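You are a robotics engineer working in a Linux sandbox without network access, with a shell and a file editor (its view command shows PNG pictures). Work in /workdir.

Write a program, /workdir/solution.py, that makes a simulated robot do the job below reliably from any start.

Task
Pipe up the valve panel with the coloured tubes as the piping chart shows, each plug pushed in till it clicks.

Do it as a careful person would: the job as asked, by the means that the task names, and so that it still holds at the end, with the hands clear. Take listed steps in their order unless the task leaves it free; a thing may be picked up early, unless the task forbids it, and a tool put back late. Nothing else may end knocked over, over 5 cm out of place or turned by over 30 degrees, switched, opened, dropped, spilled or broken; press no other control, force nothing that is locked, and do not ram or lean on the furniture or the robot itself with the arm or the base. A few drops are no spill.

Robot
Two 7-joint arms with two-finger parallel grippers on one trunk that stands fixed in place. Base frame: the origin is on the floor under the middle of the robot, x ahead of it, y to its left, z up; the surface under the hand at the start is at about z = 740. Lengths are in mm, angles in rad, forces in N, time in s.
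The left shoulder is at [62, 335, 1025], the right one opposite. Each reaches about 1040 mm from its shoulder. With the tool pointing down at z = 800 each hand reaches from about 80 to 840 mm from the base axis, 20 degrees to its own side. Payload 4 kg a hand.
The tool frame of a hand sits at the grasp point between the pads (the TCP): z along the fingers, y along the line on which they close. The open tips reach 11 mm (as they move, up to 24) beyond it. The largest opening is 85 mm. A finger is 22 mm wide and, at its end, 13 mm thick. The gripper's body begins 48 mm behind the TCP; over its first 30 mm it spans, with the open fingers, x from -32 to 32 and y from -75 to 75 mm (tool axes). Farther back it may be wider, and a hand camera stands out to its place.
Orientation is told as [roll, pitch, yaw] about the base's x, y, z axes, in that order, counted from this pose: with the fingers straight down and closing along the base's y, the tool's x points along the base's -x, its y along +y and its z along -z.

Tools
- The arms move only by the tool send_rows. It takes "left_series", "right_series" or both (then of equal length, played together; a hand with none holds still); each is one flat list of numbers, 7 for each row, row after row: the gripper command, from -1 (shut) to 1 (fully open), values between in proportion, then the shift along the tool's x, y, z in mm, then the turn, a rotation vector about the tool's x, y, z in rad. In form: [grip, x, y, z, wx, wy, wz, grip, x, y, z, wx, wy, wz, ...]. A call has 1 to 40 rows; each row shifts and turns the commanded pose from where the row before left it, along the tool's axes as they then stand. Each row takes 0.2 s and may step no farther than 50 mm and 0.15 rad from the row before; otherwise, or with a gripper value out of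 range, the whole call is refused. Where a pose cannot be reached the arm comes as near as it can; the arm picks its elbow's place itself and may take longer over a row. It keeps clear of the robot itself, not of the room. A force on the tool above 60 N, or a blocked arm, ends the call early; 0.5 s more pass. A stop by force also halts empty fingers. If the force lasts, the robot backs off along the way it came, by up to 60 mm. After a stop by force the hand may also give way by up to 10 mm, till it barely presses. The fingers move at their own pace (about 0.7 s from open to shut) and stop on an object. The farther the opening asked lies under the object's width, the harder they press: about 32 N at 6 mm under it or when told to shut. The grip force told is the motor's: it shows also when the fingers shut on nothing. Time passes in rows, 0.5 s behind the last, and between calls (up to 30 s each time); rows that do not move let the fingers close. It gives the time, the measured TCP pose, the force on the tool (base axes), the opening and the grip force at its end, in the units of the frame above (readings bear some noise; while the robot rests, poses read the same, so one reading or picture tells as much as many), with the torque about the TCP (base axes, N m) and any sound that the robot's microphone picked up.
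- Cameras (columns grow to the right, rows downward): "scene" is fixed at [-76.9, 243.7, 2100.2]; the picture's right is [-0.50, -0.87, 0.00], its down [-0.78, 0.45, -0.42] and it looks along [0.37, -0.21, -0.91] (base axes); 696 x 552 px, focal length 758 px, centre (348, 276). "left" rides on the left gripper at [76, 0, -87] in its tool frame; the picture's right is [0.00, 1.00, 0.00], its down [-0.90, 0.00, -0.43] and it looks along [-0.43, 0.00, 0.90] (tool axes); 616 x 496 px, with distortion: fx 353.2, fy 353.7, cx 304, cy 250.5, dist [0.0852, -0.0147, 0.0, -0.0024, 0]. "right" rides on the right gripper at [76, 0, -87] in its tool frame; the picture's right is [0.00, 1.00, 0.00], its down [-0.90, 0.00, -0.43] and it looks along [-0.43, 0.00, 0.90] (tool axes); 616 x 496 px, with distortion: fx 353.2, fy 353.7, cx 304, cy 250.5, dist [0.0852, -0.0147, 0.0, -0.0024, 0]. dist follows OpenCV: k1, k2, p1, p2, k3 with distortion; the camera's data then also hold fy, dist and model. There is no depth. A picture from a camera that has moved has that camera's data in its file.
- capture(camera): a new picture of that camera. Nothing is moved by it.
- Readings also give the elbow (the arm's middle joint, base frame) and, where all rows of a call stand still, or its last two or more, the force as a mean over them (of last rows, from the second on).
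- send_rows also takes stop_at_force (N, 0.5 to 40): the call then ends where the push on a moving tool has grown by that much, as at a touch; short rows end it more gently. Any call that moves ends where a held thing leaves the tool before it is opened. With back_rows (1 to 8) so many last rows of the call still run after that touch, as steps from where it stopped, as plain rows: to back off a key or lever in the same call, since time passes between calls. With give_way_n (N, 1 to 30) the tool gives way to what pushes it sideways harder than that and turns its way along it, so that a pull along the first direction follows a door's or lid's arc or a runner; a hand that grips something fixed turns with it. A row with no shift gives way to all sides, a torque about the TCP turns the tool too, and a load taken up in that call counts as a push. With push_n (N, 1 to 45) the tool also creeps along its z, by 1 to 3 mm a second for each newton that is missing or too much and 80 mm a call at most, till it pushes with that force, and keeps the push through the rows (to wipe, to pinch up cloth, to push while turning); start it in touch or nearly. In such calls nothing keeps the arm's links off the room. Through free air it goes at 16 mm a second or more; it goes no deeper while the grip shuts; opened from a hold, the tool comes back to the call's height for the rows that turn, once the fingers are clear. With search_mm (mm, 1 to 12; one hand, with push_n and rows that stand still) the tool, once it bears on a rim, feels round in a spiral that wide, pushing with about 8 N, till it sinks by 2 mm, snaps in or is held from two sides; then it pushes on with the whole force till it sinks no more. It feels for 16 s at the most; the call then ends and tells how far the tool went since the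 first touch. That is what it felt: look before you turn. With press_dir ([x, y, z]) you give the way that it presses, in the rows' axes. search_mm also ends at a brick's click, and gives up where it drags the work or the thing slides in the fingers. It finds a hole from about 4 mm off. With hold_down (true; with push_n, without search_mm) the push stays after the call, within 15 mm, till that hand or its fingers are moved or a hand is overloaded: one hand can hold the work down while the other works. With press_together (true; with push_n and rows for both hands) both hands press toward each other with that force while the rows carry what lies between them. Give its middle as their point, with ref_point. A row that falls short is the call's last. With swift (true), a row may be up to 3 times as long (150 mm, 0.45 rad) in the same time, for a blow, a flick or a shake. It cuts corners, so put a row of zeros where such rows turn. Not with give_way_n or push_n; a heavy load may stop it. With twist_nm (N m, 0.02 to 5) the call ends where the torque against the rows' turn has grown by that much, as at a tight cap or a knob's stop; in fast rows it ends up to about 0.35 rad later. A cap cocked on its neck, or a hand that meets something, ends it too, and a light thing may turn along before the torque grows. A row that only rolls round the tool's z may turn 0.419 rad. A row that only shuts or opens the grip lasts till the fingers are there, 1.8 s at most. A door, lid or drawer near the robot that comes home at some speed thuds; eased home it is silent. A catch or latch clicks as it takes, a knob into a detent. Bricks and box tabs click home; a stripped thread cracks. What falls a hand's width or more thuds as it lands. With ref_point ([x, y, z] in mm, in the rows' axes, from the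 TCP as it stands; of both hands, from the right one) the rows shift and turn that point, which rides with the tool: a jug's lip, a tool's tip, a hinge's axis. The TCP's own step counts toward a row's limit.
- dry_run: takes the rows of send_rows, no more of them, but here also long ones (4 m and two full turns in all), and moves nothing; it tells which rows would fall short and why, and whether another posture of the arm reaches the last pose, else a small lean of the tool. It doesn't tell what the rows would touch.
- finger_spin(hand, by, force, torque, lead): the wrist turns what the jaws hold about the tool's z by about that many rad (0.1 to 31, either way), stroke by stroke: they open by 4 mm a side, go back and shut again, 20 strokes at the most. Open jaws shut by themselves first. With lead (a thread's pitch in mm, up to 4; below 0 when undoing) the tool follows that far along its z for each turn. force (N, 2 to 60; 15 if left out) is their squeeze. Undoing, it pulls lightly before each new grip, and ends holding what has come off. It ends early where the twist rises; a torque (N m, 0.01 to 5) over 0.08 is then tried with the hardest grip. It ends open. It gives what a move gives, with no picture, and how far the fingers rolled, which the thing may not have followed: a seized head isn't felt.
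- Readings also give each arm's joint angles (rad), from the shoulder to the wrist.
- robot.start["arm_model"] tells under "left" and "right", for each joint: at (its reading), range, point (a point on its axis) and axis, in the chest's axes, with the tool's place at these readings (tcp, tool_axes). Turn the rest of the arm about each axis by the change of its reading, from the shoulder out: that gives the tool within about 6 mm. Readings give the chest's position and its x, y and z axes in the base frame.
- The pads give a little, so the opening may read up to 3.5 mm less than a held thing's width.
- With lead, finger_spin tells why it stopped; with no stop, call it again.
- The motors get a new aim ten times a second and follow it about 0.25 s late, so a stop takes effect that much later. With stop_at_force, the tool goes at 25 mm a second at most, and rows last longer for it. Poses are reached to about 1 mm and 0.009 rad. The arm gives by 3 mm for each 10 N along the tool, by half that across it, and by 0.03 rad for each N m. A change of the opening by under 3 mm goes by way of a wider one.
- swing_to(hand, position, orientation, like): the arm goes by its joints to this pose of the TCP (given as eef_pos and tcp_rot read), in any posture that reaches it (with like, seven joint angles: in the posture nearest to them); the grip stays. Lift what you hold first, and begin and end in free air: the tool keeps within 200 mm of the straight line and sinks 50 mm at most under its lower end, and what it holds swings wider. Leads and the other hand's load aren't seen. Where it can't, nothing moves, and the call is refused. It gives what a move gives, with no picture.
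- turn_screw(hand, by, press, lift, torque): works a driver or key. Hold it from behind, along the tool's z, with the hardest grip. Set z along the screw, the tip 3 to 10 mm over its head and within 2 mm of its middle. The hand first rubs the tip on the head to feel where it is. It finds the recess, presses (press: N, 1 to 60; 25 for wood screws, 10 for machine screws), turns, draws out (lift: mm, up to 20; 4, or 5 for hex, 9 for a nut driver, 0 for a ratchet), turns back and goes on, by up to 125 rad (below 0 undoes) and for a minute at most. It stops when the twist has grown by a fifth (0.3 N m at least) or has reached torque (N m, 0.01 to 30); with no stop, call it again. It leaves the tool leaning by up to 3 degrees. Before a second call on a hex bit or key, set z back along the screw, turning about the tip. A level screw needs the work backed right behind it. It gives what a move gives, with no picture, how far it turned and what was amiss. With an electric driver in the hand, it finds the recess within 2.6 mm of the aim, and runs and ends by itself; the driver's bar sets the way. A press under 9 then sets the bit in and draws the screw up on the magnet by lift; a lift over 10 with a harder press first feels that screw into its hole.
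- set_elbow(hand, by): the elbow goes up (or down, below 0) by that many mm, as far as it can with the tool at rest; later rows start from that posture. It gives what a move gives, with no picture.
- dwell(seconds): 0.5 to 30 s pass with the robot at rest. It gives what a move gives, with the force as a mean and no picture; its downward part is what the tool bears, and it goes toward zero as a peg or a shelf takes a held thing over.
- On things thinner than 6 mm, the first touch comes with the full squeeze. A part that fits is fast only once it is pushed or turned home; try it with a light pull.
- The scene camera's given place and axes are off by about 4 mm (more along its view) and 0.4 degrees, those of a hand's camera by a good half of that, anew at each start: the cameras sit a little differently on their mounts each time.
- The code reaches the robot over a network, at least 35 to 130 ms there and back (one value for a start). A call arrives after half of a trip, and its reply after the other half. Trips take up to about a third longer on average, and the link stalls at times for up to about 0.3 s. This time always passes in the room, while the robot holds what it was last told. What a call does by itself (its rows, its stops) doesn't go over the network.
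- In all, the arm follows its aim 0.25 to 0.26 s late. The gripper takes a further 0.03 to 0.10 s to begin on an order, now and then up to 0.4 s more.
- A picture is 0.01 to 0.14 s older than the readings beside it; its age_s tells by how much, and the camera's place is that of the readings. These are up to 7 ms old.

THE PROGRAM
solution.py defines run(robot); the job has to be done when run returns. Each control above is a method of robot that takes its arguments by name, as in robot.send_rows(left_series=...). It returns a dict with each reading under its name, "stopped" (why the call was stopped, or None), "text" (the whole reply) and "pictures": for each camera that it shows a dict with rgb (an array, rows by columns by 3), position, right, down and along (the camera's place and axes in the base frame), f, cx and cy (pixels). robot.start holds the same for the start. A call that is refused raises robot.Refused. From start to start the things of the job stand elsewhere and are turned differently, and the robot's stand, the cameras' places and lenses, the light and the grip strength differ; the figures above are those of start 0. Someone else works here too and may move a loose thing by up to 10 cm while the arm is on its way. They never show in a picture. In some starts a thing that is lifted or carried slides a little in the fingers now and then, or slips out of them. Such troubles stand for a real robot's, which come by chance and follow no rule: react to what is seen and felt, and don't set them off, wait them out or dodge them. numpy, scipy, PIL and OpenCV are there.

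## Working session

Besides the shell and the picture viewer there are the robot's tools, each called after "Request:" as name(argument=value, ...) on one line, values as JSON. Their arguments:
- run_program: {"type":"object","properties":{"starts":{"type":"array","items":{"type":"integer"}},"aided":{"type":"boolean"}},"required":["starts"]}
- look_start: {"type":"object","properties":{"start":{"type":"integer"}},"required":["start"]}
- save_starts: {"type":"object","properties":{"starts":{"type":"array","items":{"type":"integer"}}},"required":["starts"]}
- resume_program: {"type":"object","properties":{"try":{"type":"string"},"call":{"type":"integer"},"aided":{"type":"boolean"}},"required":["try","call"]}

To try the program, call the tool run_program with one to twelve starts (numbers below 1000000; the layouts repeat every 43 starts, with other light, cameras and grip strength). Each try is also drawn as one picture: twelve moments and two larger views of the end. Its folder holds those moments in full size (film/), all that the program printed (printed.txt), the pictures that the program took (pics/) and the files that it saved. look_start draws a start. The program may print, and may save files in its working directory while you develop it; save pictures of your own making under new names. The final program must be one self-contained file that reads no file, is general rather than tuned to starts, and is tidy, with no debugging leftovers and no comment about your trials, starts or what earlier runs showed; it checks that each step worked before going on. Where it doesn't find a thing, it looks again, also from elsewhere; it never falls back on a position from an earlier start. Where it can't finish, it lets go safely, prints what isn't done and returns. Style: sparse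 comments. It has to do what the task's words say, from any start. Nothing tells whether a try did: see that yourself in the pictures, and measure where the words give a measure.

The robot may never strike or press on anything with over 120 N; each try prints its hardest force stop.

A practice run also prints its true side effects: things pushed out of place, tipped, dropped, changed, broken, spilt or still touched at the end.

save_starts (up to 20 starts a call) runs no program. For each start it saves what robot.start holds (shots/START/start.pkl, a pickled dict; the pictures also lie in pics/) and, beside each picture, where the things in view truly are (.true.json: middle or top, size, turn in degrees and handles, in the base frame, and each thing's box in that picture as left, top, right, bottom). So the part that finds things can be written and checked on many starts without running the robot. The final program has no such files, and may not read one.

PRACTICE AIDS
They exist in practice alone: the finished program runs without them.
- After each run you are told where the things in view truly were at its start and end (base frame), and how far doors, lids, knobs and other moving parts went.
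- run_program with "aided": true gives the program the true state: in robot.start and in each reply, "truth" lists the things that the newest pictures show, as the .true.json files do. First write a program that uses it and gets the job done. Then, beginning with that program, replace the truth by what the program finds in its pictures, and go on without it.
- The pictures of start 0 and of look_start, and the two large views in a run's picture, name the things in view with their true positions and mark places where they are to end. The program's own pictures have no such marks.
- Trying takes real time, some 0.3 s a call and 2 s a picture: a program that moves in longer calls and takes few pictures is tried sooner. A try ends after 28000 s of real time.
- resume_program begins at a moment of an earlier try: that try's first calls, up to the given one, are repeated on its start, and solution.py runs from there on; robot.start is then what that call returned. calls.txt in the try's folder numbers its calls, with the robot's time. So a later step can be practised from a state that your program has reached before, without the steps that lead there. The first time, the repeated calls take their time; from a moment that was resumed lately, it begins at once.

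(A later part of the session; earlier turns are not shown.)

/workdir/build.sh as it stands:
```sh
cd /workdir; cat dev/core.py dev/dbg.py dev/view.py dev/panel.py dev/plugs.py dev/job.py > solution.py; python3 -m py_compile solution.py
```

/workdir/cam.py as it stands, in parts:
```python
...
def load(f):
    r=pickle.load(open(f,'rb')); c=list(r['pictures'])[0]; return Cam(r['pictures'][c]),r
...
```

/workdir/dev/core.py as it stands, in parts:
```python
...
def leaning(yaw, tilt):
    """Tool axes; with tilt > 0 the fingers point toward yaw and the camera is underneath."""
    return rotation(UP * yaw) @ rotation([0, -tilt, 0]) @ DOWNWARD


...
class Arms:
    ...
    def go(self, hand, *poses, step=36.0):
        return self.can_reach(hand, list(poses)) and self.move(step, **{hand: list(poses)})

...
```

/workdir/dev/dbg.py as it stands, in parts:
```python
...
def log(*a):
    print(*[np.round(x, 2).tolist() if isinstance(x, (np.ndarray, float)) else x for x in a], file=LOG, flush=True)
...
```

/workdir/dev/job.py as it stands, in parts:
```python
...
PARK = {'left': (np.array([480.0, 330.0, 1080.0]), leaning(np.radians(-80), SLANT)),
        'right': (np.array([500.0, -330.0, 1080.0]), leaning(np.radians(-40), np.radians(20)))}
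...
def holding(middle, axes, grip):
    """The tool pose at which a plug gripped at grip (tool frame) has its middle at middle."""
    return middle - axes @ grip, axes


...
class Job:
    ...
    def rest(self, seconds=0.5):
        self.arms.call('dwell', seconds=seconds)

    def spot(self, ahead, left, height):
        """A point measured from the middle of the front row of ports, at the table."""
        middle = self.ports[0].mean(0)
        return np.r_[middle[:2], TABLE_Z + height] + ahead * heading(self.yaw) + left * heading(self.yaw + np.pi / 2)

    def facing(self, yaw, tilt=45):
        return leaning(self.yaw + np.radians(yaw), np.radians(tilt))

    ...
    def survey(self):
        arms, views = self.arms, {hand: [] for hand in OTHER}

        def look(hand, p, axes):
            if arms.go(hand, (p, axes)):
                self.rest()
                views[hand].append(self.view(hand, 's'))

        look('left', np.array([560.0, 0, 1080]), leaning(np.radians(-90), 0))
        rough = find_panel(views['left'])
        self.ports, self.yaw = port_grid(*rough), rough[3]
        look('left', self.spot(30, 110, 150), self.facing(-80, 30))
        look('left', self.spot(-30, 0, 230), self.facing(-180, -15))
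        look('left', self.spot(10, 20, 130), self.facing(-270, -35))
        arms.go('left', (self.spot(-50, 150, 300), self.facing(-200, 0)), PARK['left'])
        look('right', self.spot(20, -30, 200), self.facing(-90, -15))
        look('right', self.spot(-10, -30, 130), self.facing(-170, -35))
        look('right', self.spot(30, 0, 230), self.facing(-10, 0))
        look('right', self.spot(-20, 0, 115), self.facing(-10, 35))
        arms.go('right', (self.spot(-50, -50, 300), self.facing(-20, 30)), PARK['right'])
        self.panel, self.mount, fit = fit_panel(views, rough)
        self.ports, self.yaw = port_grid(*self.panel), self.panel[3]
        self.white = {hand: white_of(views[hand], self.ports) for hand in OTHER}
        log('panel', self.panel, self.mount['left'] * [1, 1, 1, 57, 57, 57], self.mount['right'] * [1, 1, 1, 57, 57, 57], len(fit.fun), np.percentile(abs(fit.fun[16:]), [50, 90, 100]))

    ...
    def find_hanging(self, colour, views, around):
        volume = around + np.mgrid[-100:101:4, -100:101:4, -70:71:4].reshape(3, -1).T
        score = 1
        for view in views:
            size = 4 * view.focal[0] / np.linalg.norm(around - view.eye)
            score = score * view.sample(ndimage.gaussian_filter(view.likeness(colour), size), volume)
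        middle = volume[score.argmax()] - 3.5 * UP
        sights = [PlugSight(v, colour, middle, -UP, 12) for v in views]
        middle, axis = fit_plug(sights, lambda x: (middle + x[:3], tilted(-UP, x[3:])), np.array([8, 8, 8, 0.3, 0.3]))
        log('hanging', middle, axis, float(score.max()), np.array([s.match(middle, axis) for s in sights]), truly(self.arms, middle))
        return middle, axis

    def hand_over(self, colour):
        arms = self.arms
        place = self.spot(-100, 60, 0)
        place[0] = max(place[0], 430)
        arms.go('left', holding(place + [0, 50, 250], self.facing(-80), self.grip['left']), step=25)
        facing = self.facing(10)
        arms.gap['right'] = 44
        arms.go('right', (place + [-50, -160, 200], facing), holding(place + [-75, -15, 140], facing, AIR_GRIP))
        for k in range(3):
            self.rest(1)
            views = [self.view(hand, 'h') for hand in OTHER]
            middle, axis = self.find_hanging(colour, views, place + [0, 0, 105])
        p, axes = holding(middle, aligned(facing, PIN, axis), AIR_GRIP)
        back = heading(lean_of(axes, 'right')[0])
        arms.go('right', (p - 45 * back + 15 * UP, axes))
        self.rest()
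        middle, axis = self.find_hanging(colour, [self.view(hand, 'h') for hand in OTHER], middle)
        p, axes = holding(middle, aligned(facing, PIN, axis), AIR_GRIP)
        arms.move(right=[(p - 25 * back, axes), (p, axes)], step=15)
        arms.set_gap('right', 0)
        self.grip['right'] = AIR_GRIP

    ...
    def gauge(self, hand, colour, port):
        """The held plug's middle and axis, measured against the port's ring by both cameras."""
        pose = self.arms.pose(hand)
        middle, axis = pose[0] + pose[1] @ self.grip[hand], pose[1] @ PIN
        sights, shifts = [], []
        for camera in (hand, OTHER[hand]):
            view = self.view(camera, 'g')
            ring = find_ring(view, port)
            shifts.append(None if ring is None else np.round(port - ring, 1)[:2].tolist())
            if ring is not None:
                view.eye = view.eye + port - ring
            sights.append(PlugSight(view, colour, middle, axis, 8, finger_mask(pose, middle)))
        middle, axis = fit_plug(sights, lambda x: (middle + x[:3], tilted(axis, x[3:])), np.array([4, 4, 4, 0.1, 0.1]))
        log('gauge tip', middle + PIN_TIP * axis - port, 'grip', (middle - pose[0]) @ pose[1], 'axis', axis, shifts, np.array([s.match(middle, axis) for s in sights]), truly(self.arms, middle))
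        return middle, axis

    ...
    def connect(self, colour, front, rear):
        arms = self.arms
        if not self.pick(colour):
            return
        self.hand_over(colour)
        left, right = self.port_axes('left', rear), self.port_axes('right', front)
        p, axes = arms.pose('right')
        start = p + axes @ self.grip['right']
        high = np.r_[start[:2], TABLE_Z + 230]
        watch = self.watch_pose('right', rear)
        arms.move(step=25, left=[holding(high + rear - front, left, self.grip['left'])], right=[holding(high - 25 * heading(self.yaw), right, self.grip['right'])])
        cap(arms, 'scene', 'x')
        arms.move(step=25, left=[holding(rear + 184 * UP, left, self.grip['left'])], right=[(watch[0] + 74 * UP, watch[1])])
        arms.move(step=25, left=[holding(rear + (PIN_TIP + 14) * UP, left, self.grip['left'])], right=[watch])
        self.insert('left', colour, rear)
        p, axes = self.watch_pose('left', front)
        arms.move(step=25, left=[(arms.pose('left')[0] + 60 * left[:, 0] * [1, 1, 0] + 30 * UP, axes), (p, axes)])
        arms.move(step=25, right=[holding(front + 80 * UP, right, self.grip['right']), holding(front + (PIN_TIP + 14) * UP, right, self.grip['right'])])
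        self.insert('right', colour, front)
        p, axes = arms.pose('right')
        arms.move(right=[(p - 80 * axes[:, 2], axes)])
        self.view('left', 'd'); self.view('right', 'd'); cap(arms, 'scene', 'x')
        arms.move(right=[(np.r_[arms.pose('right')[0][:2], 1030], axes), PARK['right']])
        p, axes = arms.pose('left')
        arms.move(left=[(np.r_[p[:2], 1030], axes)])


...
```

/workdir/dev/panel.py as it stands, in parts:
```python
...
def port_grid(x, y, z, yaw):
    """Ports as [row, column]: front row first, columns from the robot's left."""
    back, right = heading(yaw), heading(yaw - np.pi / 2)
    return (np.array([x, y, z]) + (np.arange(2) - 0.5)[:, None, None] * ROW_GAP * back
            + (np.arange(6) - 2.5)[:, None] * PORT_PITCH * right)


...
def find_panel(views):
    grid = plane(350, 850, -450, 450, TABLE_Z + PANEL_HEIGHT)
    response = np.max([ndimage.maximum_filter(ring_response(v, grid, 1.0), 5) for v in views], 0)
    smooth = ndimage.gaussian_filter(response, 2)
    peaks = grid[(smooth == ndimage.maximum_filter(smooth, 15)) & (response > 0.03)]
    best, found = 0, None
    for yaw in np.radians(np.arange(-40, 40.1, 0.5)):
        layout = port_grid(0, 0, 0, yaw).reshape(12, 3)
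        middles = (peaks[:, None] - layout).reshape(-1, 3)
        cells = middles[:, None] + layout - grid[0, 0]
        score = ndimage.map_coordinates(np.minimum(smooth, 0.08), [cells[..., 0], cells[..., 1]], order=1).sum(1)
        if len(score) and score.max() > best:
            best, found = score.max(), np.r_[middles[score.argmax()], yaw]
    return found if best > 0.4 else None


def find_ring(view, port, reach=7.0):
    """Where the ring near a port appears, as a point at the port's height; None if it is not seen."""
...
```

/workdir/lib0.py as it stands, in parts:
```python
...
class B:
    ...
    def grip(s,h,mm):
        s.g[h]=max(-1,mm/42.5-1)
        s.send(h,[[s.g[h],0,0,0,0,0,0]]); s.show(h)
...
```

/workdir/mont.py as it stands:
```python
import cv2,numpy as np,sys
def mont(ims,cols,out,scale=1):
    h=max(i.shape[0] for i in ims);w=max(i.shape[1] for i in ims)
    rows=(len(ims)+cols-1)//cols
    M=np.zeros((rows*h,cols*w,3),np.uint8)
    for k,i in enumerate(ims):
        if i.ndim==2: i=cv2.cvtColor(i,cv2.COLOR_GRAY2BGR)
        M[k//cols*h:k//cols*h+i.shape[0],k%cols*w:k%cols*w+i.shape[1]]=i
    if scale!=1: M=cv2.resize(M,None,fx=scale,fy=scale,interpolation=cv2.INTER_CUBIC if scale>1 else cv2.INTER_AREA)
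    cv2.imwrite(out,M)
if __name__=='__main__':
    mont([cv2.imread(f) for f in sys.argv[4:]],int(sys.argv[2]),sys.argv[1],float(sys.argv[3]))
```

Request:
run_program(starts=[0], aided=true)

```text
start 0: the program ran to its end; ended at 297 s after 224 calls; force stops 0; side effects: none; picture: runs/015_start0/film.png
truly, at the start (base frame, mm): yellow tube middle [308.0, -5.0, 743.0]; yellow plug middle [305.0, 138.0, 746.0], turned -107.0 degrees; yellow plug middle [310.0, -149.0, 746.0], turned -120.0 degrees; yellow tube middle [376.0, 175.0, 743.0]; yellow plug middle [415.0, 313.0, 746.0], turned -68.0 degrees; yellow plug middle [337.0, 36.0, 746.0], turned -116.0 degrees; blue tube middle [370.0, 40.0, 743.0]; blue plug middle [365.0, 184.0, 747.0], turned -87.0 degrees; blue plug middle [373.0, -103.0, 746.0], turned -10.0 degrees; blue tube middle [411.0, 74.0, 743.0]; blue plug middle [407.0, 217.0, 746.0], turned -130.0 degrees; blue plug middle [415.0, -70.0, 746.0], turned -67.0 degrees; red tube middle [456.0, -26.0, 743.0]; red plug middle [442.0, 117.0, 746.0], turned 20.0 degrees; red plug middle [471.0, -168.0, 746.0], turned -178.0 degrees; red tube middle [467.0, 122.0, 743.0]
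truly, at the end (base frame, mm): yellow tube middle [308.0, -5.0, 743.0]; yellow plug middle [305.0, 138.0, 746.0], turned -107.0 degrees; yellow plug middle [310.0, -149.0, 746.0], turned -120.0 degrees; yellow tube middle [376.0, 175.0, 743.0]; yellow plug middle [415.0, 313.0, 746.0], turned -29.0 degrees; yellow plug middle [337.0, 36.0, 746.0], turned 177.0 degrees; blue tube middle [370.0, 40.0, 743.0]; blue plug middle [365.0, 184.0, 747.0], turned -86.0 degrees; blue plug middle [373.0, -103.0, 746.0], turned -101.0 degrees; blue tube middle [405.0, 73.0, 743.0]; blue plug middle [407.0, 217.0, 746.0], turned -113.0 degrees; blue plug middle [414.0, -70.0, 746.0], turned -79.0 degrees; red tube middle [539.0, -212.0, 748.0]; red plug middle [468.0, -151.0, 747.0], turned 145.0 degrees; red plug middle [618.0, -177.0, 749.0], turned 38.0 degrees; red tube middle [611.0, -134.0, 836.0]
```

```bash
cd /workdir && grep -v '^pic' runs/015_start0/log.txt | sed 's/ q \[[^]]*\] ez [0-9]*//' | awk '/TUBE 5/{exit} /panel/{p=1} p' | cut -c1-230
```

```text
panel [598.72, -12.93, 786.25, 0.02] [2.08, -1.16, 0.92, 0.02, -0.2, -0.25] [-0.17, -0.99, 2.71, -0.05, -0.05, 0.04] 166 [0.6, 1.4, 2.15]
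=== TUBE 6 red
  t67.5 l [386.3, -18.3, 1091.4] [-179, 0] F [-0.3, 0.4, 0.7] o 26.0
  t68.6 l [386.2, -18.6, 1091.6] [-179, 0] F [-0.14, 0.21, 0.16] o 26.0
  t68.6 r [499.8, -330.1, 1078.6] [-40, 20] F [0.23, -0.11, 0.15] o 26.1
plugs [10.04, 485.34, -19.37, 280.0] [0.0, 469.09, -168.4, 276.0] [0.08, 439.36, 119.56, 96.0] [0.0, 452.61, 267.58, 92.0]
  t73.6 l [464.5, -104.0, 835.1] [-264, -45] F [-0.1, -0.8, -0.4] o 26.0
  t74.7 l [464.8, -103.9, 835.5] [-264, -45] F [0.03, 0.07, -0.16] o 26.0
  t74.7 r [499.8, -330.1, 1078.6] [-40, 20] F [-0.11, 0.13, 0.11] o 26.1
close [471.29, -168.97, 746.5] -84.26 [0.89, 0.75] TRUE [-0.3, 1.0, -0.5] tilt 90
  t76.7 l [468.9, -147.0, 775.7] [-264, -45] F [0.2, 0.0, -1.0] o 26.0
  t78.4 l [469.7, -149.4, 763.9] [-264, -45] F [-0.5, 0.1, 1.1] o 26.0 stopped in row 5 (left hand): the force on the tool changed by as much as was asked; the commanded pose now lies on the row's line, as far along as the tool go
  t79.2 l [469.7, -149.4, 763.9] [-264, -45] F [-0.6, 0.2, 1.7] o 26.0
  t80.2 l [470.1, -149.9, 764.3] [-264, -45] F [0.08, -0.07, 0.51] o 14.8
  t83.7 l [457.2, -29.3, 977.9] [-264, -12] F [-1.1, 0.6, -0.9] o 14.8
  t90.6 l [448.4, 111.2, 1011.5] [-79, 45] F [0.1, 0.9, -1.2] o 14.8
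  t95.0 r [360.7, 24.8, 901.8] [11, 45] F [-0.1, 0.6, -0.3] o 44.2
  t96.5 l [448.4, 110.8, 1011.2] [-79, 45] F [-0.13, 0.11, -0.41] o 14.8
  t96.5 r [361.0, 24.4, 902.0] [11, 45] F [0.07, -0.09, -0.12] o 43.4
hanging [461.02, 46.12, 794.55] [-0.01, -0.01, -1.0] 0.76 [[0.79, 0.13], [0.77, 0.69]] TRUE [-1.0, 0.9, 0.4] tilt 1
  t98.7 l [448.4, 110.8, 1011.2] [-79, 45] F [0.02, 0.35, -0.42] o 14.8
  t98.7 r [361.0, 24.4, 902.0] [11, 45] F [-0.03, -0.12, 0.07] o 43.4
hanging [460.99, 46.12, 794.55] [-0.02, -0.01, -1.0] 0.75 [[0.79, 0.11], [0.77, 0.69]] TRUE [-1.0, 0.9, 0.5] tilt 1
  t100.8 l [448.4, 110.8, 1011.2] [-79, 45] F [0.1, -0.01, -0.38] o 14.8
  t100.8 r [361.0, 24.4, 902.0] [11, 45] F [0.06, -0.06, -0.15] o 43.4
hanging [461.0, 46.12, 794.5] [-0.01, -0.01, -1.0] 0.75 [[0.79, 0.12], [0.77, 0.69]] TRUE [-1.0, 0.9, 0.5] tilt 1
  t103.3 r [404.6, 35.5, 832.2] [11, 45] F [-0.3, -1.3, -0.3] o 43.4
  t104.4 l [448.4, 110.8, 1011.2] [-79, 45] F [0.08, -0.23, -0.34] o 14.8
  t104.4 r [404.2, 35.5, 832.5] [11, 45] F [-0.05, 0.05, 0.07] o 43.4
hanging [460.96, 46.41, 794.34] [-0.05, -0.0, -1.0] 0.86 [[0.78, 0.12], [0.86, 0.8]] TRUE [-1.0, 0.6, 0.7] tilt 1
  t106.9 r [448.8, 44.2, 815.0] [11, 42] F [0.1, -0.2, 0.1] o 44.1
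  t108.1 r [448.7, 44.1, 814.9] [11, 42] F [-0.08, -0.21, 0.05] o 12.6
  t110.9 l [550.1, 67.3, 988.1] [-79, 45] F [0.0, 0.4, -0.1] o 14.8
  t110.9 r [423.4, 49.4, 991.4] [-19, 45] F [0.4, -0.5, -1.0] o 12.6
  t114.0 l [645.0, -134.3, 991.8] [-78, 45] F [-0.4, -0.2, -0.6] o 14.8
  t114.0 r [524.3, -80.2, 992.1] [-19, 45] F [-0.5, 0.1, -0.7] o 12.6
  t116.6 l [643.6, -133.4, 839.3] [-79, 45] F [-0.5, 0.1, 0.0] o 14.8
  t116.6 r [525.5, -78.1, 918.4] [-19, 45] F [-0.3, 0.1, -0.1] o 12.6
  t117.7 l [643.6, -133.6, 839.8] [-79, 45] F [0.1, 0.09, -0.25] o 14.8
  t117.7 r [525.6, -78.2, 918.6] [-19, 45] F [-0.08, -0.12, -0.19] o 12.6
gauge tip [0.83, -1.05, 16.88] grip [-3.08, 1.42, 25.97] axis [-0.02, 0.03, -1.0] [None, None] [[0.96, 0.86], [0.0, 0.68]] TRUE [-2.0, 1.5, -1.6] tilt 1
  t118.9 l [640.8, -132.6, 831.2] [-79, 47] F [0.4, 0.7, 0.1] o 14.8
  t120.0 l [640.7, -132.8, 831.1] [-79, 47] F [-0.07, 0.32, -0.26] o 14.8
  t120.0 r [525.5, -78.2, 918.6] [-19, 45] F [0.17, -0.09, -0.27] o 12.6
gauge tip [-0.86, -0.21, 8.47] grip [-1.82, 2.36, 25.12] axis [-0.0, -0.03, -1.0] [None, None] [[0.94, 0.86], [0.0, 0.63]] TRUE [-1.9, 0.5, -1.2] tilt 1
  t121.1 l [641.9, -132.5, 833.7] [-79, 45] F [-0.4, 1.1, -0.7] o 14.8
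  t122.7 l [642.3, -131.9, 824.8] [-79, 45] F [0.07, -0.07, -0.29] o 14.8
   tip [0.88, 1.89, 1.55]
  t124.1 l [641.5, -132.5, 821.7] [-79, 45] F [-0.11, 0.04, -0.31] o 14.8
   tip [0.08, 1.29, -1.55]
  t125.5 l [642.8, -133.6, 818.4] [-79, 45] F [-0.1, 0.21, -0.06] o 14.8
   tip [1.33, 0.18, -4.86]
  t126.9 l [642.7, -132.4, 817.1] [-79, 45] F [-0.01, 0.33, -0.01] o 14.8
   tip [1.23, 1.38, -6.16]
  t128.3 l [642.5, -131.4, 813.9] [-79, 45] F [-0.04, -0.13, -0.21] o 14.8
   tip [1.1, 2.4, -9.35]
  t129.7 l [641.7, -131.8, 812.4] [-79, 45] F [-0.37, -0.26, -0.3] o 14.8
   tip [0.3, 2.0, -10.85]
  t131.1 l [641.9, -132.2, 809.8] [-79, 45] F [0.05, 0.02, -0.24] o 14.8
   tip [0.5, 1.6, -13.45]
  t132.5 l [641.7, -131.8, 807.5] [-79, 45] F [-0.14, -0.23, -0.07] o 14.8
   tip [0.3, 2.0, -15.75]
  t133.9 l [642.0, -131.7, 804.9] [-79, 45] F [0.32, 0.06, -0.34] o 14.8
   tip [0.6, 2.1, -18.35]
  t135.3 l [641.4, -131.6, 800.9] [-79, 45] F [0.24, 0.36, 0.11] o 14.8
   tip [0.0, 2.2, -22.35]
  t136.8 l [643.4, -132.4, 799.9] [-79, 45] F [-0.02, 0.13, 0.15] o 14.8
   tip [1.89, 1.37, -23.36]
  t138.2 l [641.1, -132.9, 796.1] [-79, 45] F [0.17, 0.18, -0.2] o 14.8
   tip [-0.41, 0.87, -27.16]
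  t139.6 l [642.2, -130.8, 794.0] [-79, 45] F [-0.11, -0.13, 0.19] o 14.8
   tip [0.78, 2.96, -29.22]
  t141.0 l [641.5, -132.2, 790.8] [-79, 45] F [0.26, -0.08, 0.07] o 14.8
   tip [0.08, 1.56, -32.42]
  t142.4 l [642.4, -132.8, 791.2] [-79, 45] F [-0.02, -0.93, 2.24] o 14.8
INSERT left []
  t143.6 l [642.4, -132.8, 791.2] [-79, 45] F [0.3, -0.87, 2.55] o 14.8
  t144.6 l [640.3, -134.7, 789.9] [-79, 45] F [-0.87, -1.67, 2.57] o 25.7
  t146.4 l [634.1, -101.3, 821.0] [-79, 45] F [0.4, -0.3, -0.1] o 25.7
  t149.0 l [560.5, -10.6, 919.3] [-79, 45] F [0.2, -0.6, 0.2] o 25.7
  t151.4 r [543.6, -150.9, 840.4] [-18, 45] F [-0.4, 0.1, 1.2] o 12.6
  t152.5 l [560.6, -10.8, 918.8] [-79, 45] F [0.19, -0.13, 0.32] o 25.7
  t152.5 r [543.6, -150.8, 840.7] [-18, 45] F [0.01, 0.1, -0.24] o 12.6
gauge tip [2.54, -1.69, 14.39] grip [1.94, 0.45, 25.7] axis [-0.07, 0.0, -1.0] [None, None] [[0.95, 0.84], [0.0, 0.53]] TRUE [-3.6, 1.6, 0.9] tilt 3
  t153.6 r [538.8, -147.0, 833.9] [-19, 49] F [1.3, 0.8, 0.5] o 12.6
  t154.7 l [560.7, -10.9, 918.9] [-79, 45] F [0.0, -0.16, 0.25] o 25.7
  t154.7 r [539.9, -147.5, 835.9] [-19, 49] F [-0.14, -0.15, 0.27] o 12.6
gauge tip [0.2, 0.42, 9.47] grip [3.37, -1.78, 25.89] axis [0.01, 0.05, -1.0] [None, None] [[0.95, 0.83], [0.0, 0.54]] TRUE [-2.7, 2.4, -0.2] tilt 7
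  t155.9 r [539.8, -145.9, 834.5] [-19, 49] F [0.1, -0.3, -0.6] o 12.6
  t157.5 r [538.8, -145.5, 825.6] [-19, 49] F [-0.14, 0.09, -0.4] o 12.6
   tip [-1.45, 0.67, -0.78]
  t158.9 r [537.9, -147.4, 823.4] [-19, 49] F [-0.23, 0.25, -0.56] o 12.6
   tip [-2.35, -1.23, -2.98]
  t160.3 r [538.5, -146.2, 820.0] [-19, 49] F [0.24, 0.04, -0.03] o 12.6
   tip [-1.75, -0.03, -6.38]
  t161.7 r [539.1, -146.8, 817.1] [-19, 49] F [0.18, 0.13, -0.2] o 12.6
   tip [-1.15, -0.63, -9.28]
  t163.1 r [539.3, -146.1, 814.5] [-19, 49] F [0.08, -0.08, 0.02] o 12.6
   tip [-0.95, 0.07, -11.88]
  t164.5 r [539.1, -146.8, 812.6] [-19, 49] F [-0.14, -0.12, -0.05] o 12.6
   tip [-1.15, -0.63, -13.78]
  t165.9 r [538.0, -147.6, 811.8] [-19, 49] F [-0.13, -0.1, -0.21] o 12.6
   tip [-2.25, -1.43, -14.58]
  t167.3 r [538.9, -145.9, 809.7] [-19, 49] F [0.08, 0.01, -0.01] o 12.6
   tip [-1.35, 0.27, -16.68]
  t168.7 r [538.8, -145.6, 805.7] [-19, 49] F [-0.04, 0.03, -0.08] o 12.6
   tip [-1.45, 0.57, -20.68]
  t170.1 r [538.0, -145.5, 803.2] [-19, 49] F [0.08, 0.21, -0.09] o 12.6
   tip [-2.25, 0.67, -23.18]
  t171.5 r [539.2, -146.2, 800.9] [-19, 49] F [0.15, -1.49, 2.02] o 12.6
   tip [-0.99, -0.07, -25.41]
  t172.9 r [539.1, -147.7, 798.3] [-19, 49] F [-0.12, -2.85, 3.6] o 12.6
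   tip [-1.09, -1.57, -28.01]
  t174.3 r [539.3, -148.7, 796.1] [-19, 48] F [0.6, -1.76, 2.06] o 12.6
   tip [-0.98, -2.53, -30.3]
  t175.7 r [539.9, -150.4, 793.3] [-19, 49] F [-0.55, -2.62, 2.36] o 12.6
   tip [-0.35, -4.23, -33.08]
  t177.2 r [539.6, -151.7, 790.6] [-19, 49] F [0.44, -0.77, 1.6] o 12.6
INSERT right []
  t178.4 r [538.5, -152.7, 792.0] [-19, 48] F [-0.26, 0.12, 0.09] o 12.6
  t179.4 r [537.2, -156.1, 791.3] [-18, 49] F [-2.08, -3.95, 1.2] o 24.7
  t181.2 r [506.5, -141.2, 820.4] [-18, 49] F [0.0, 0.3, -0.2] o 26.0
  t183.0 r [450.3, -120.9, 874.5] [-19, 49] F [0.1, 0.3, -0.2] o 26.0
  t186.7 r [499.5, -329.6, 1080.2] [-40, 20] F [-0.9, 0.1, 0.2] o 26.0
  t188.7 l [560.2, -11.0, 1029.8] [-79, 45] F [-1.6, 0.2, 0.7] o 25.7
```

View /workdir/runs/015_start0/film.png

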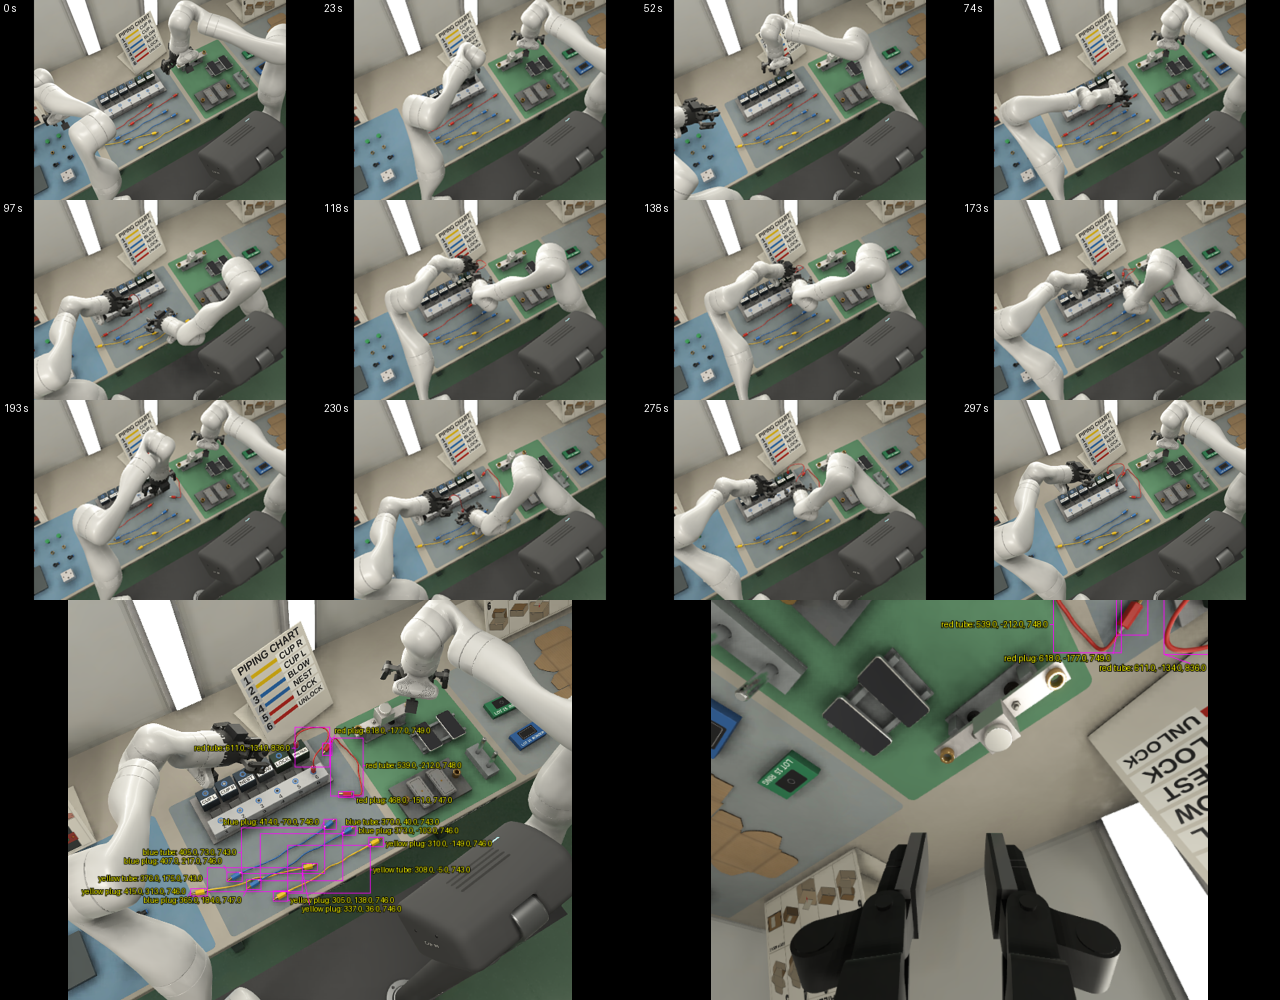

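```bash
cd /workdir && cat > show.py <<'E'
import pickle,sys,glob,cv2
from mont import mont
d=sys.argv[1]; ims=[]
for a in sys.argv[4:]:
    fs=sorted(glob.glob(f'runs/{d}/c{int(a):03d}_*.pkl' if a.isdigit() else f'runs/{d}/c*_{a}.pkl'))
    for f in fs:
        im=list(pickle.load(open(f,'rb'))['pictures'].values())[0]['rgb'][...,::-1].copy()
        cv2.putText(im,f.split('/')[-1][:-4],(4,16),0,.55,(0,255,255),1); ims.append(im)
mont(ims,int(sys.argv[2]),'v/a.png',float(sys.argv[3]))
E
ls runs/015_start0/*.pkl | xargs -n1 basename | tr '\n' ' '; python3 show.py 015_start0 4 .75 1 9 10 11 12 17 18 19 44 45 48 49
```

```text
c001_left_s.pkl c002_left_s.pkl c003_left_s.pkl c004_left_s.pkl c005_right_s.pkl c006_right_s.pkl c007_right_s.pkl c008_right_s.pkl c009_left_t.pkl c010_left_p.pkl c011_left_h.pkl c012_right_h.pkl c013_left_h.pkl c014_right_h.pkl c015_left_h.pkl c016_right_h.pkl c017_left_h.pkl c018_right_h.pkl c019_scene_x.pkl c020_left_g.pkl c021_right_g.pkl c022_left_g.pkl c023_right_g.pkl c024_right_g.pkl c025_left_g.pkl c026_right_g.pkl c027_left_g.pkl c028_left_d.pkl c029_right_d.pkl c030_scene_x.pkl c031_left_t.pkl c032_left_p.pkl c033_left_h.pkl c034_right_h.pkl c035_left_h.pkl c036_right_h.pkl c037_left_h.pkl c038_right_h.pkl c039_left_h.pkl c040_right_h.pkl c041_scene_x.pkl c042_left_g.pkl c043_right_g.pkl c044_left_g.pkl c045_right_g.pkl c046_right_g.pkl c047_left_g.pkl c048_right_g.pkl c049_left_g.pkl c050_left_d.pkl c051_right_d.pkl c052_scene_x.pkl 
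```

View /workdir/v/a.png

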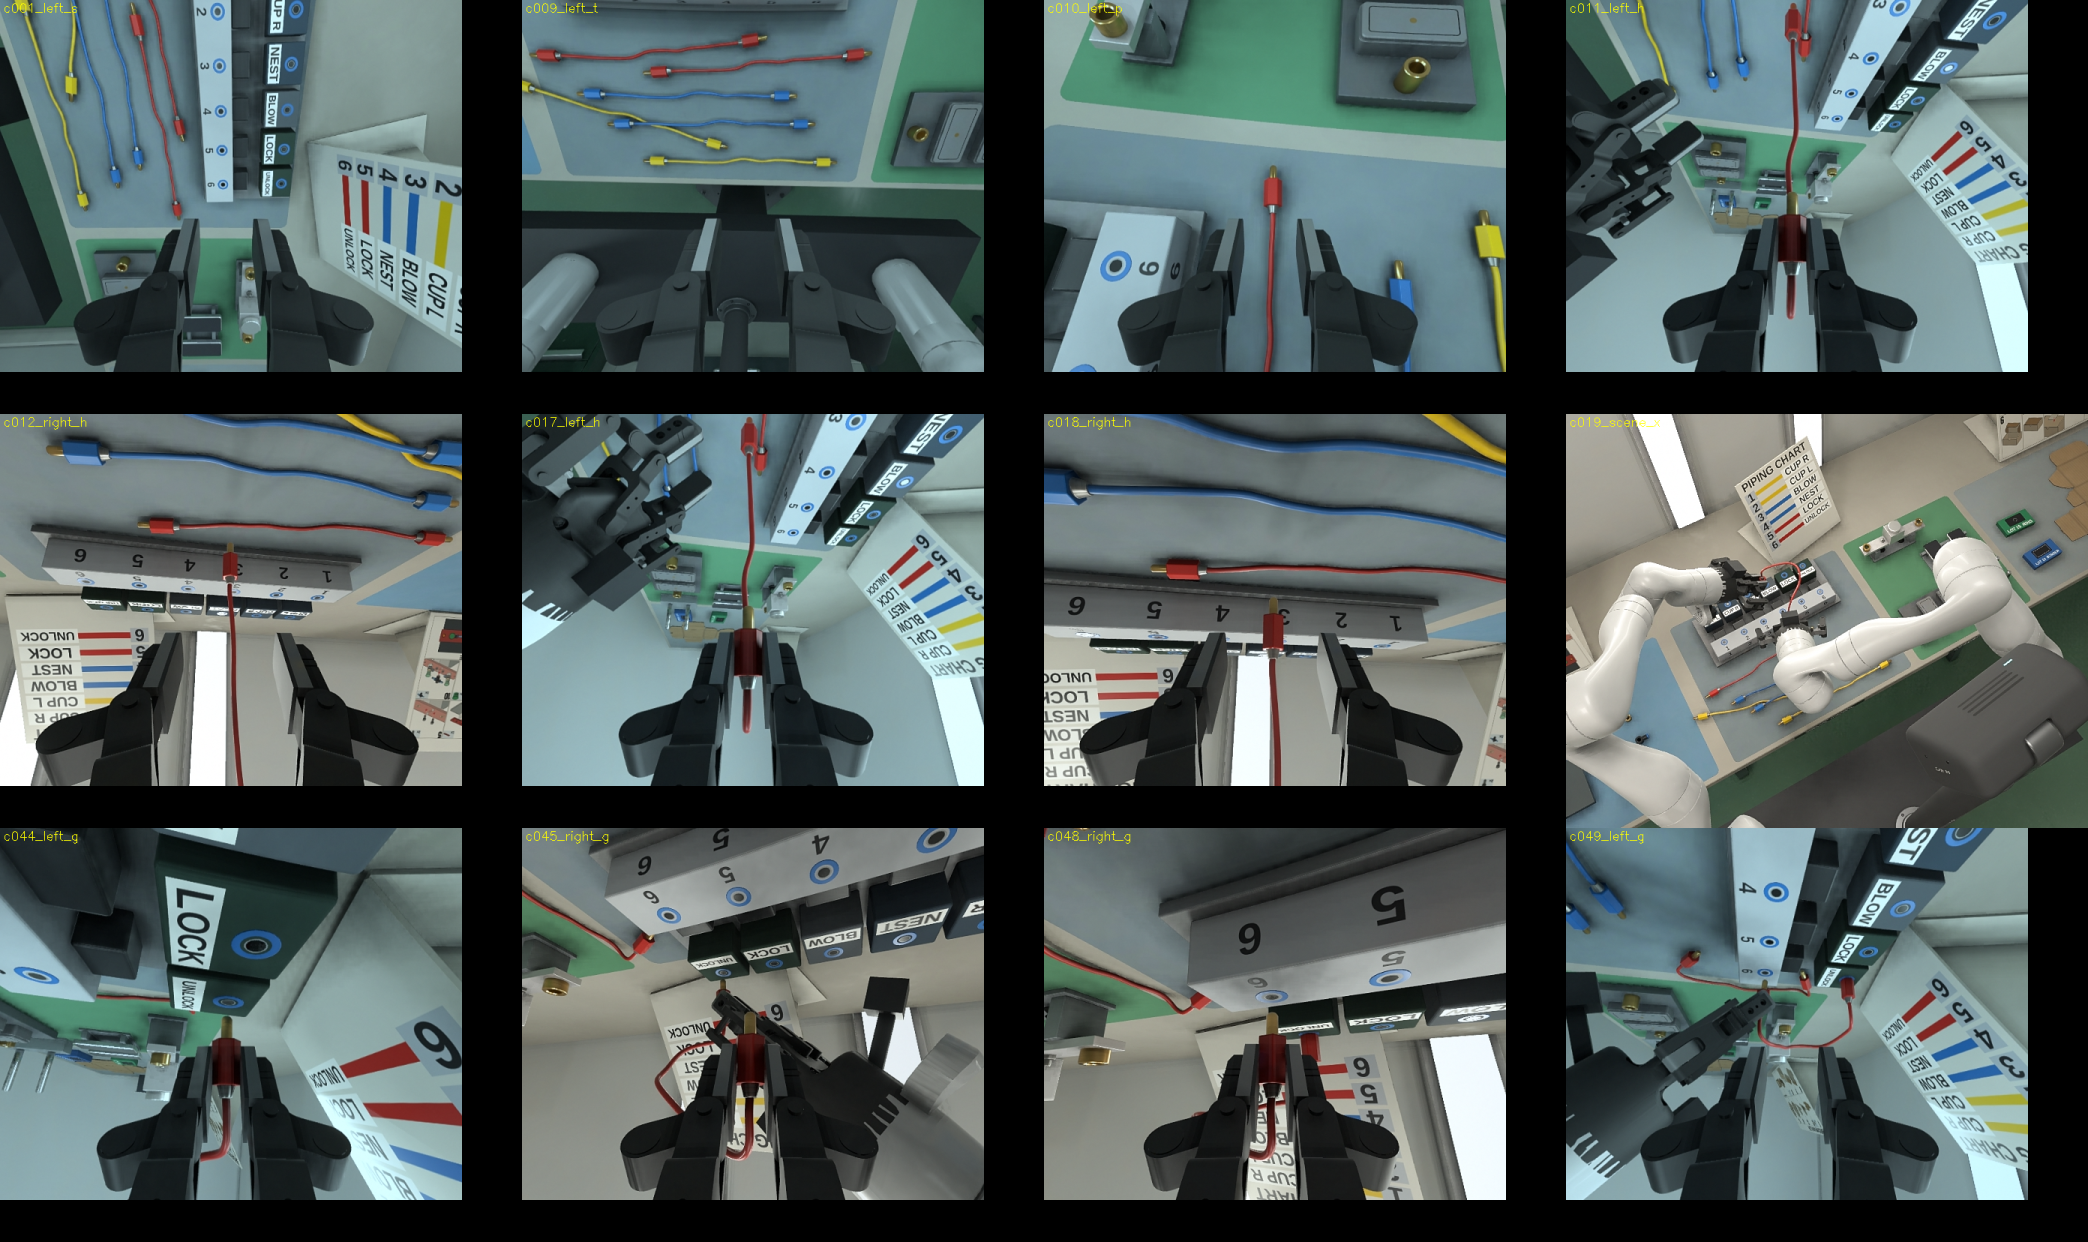

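```bash
cd /workdir && python3 - <<'E'
s=open('dev/job.py').read()
s=s.replace('''        look('left', np.array([560.0, 0, 1080]), leaning(np.radians(-90), 0))
        rough = find_panel(views['left'])
        self.ports, self.yaw = port_grid(*rough), rough[3]
        look('left', self.spot(30, 110, 150), self.facing(-80, 30))
        look('left', self.spot(-30, 0, 230), self.facing(-180, -15))
        look('left', self.spot(10, 20, 130), self.facing(-270, -35))
        arms.go('left', (self.spot(-50, 150, 300), self.facing(-200, 0)), PARK['left'])
''','''        for x, y, yaw, tilt in ((560, 50, -90, 0), (510, 0, -180, -20), (510, 130, -180, -20), (510, -130, -180, -20), (600, 0, -180, -20)):
            look('left', np.array([x, y, 1080.0]), leaning(*np.radians([yaw, tilt])))
            rough = find_panel(views['left'])
            if rough is not None and len(views['left']) > 1:
                break
        self.ports, self.yaw = port_grid(*rough), rough[3]
        look('left', self.spot(10, 20, 130), self.facing(-270, -35))
        arms.go('left', (self.spot(-20, 80, 280), self.facing(-180, 0)))
        look('left', self.spot(30, 110, 150), self.facing(-80, 30))
        arms.go('left', PARK['left'])
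''')
s=s.replace("holding(place + [0, 50, 250], self.facing(-80), self.grip['left'])","holding(place + [0, 50, 280], self.facing(-80, 33), self.grip['left'])")
s=s.replace("place + [-75, -15, 140]","place + [-85, -20, 125]").replace("place + [0, 0, 105]","place + [0, 0, 90]")
s=s.replace("for k in range(3):\n            self.rest(1)","for k in range(1):\n            self.rest(1)")
s=s.replace("np.array([8, 8, 8, 0.3, 0.3])","np.array([8, 8, 8, 0.01, 0.01])").replace("np.array([4, 4, 4, 0.1, 0.1])","np.array([4, 4, 4, 0.02, 0.02])")
s=s.replace("[:2]:\n        colour, rear","[:6]:\n        colour, rear")
open('dev/job.py','w').write(s)
s=open('dev/panel.py').read()
s=s.replace("    return found if best > 0.4 else None","""    if found is None:
        return None
    seen = [any(find_ring(view, port, 12) is not None for view in views) for port in port_grid(*found).reshape(12, 3)]
    return found if sum(seen) >= 11 else None""")
open('dev/panel.py','w').write(s)
E
sh build.sh; cat > lg.sh <<'E'
# lg.sh run [awk-from] [awk-to]: events only
grep -v '^pic' /workdir/runs/$1/log.txt | grep -v '^  t[0-9]' | grep -v '^   tip' | cut -c1-${2:-200}
E
cat > lf.sh <<'E'
grep -v '^pic' /workdir/runs/$1/log.txt | sed 's/ q \[[^]]*\] ez [0-9]*//' | awk -v a=$2 -v b=$3 '/^  t[0-9]/{t=substr($1,2)+0} t>=a&&t<=b' | cut -c1-${4:-170}
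E
```

```text
(no output)
```

Request:
run_program(starts=[0], aided=true)

```text
start 0: the program ran to its end; ended at 686 s after 515 calls; force stops 0; side effects: none; picture: runs/016_start0/film.png
truly, at the start (base frame, mm): yellow tube middle [308.0, -5.0, 743.0]; yellow plug middle [305.0, 138.0, 746.0], turned -107.0 degrees; yellow plug middle [310.0, -149.0, 746.0], turned -120.0 degrees; yellow tube middle [376.0, 175.0, 743.0]; yellow plug middle [415.0, 313.0, 746.0], turned -68.0 degrees; yellow plug middle [337.0, 36.0, 746.0], turned -116.0 degrees; blue tube middle [370.0, 40.0, 743.0]; blue plug middle [365.0, 184.0, 747.0], turned -87.0 degrees; blue plug middle [373.0, -103.0, 746.0], turned -10.0 degrees; blue tube middle [411.0, 74.0, 743.0]; blue plug middle [407.0, 217.0, 746.0], turned -130.0 degrees; blue plug middle [415.0, -70.0, 746.0], turned -67.0 degrees; red tube middle [456.0, -26.0, 743.0]; red plug middle [442.0, 117.0, 746.0], turned 20.0 degrees; red plug middle [471.0, -168.0, 746.0], turned -178.0 degrees; red tube middle [467.0, 122.0, 743.0]
truly, at the end (base frame, mm): yellow tube middle [564.0, 145.0, 804.0]; yellow plug middle [640.0, 184.0, 793.0], turned -78.0 degrees; yellow plug middle [465.0, 111.0, 748.0], turned -111.0 degrees; yellow tube middle [597.0, 123.0, 819.0]; yellow plug middle [642.0, 128.0, 793.0], turned -79.0 degrees; yellow plug middle [548.0, 182.0, 794.0], turned -91.0 degrees; blue tube middle [618.0, 11.0, 836.0]; blue plug middle [552.0, 14.0, 793.0], turned 79.0 degrees; blue plug middle [643.0, 72.0, 793.0], turned 101.0 degrees; blue tube middle [599.0, 9.0, 823.0]; blue plug middle [551.0, 70.0, 793.0], turned 86.0 degrees; blue plug middle [644.0, 16.0, 793.0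], turned 100.0 degrees; red tube middle [611.0, -135.0, 831.0]; red plug middle [555.0, -98.0, 794.0], turned 72.0 degrees; red plug middle [647.0, -96.0, 793.0], turned 102.0 degrees; red tube middle [609.0, -79.0, 827.0]
```

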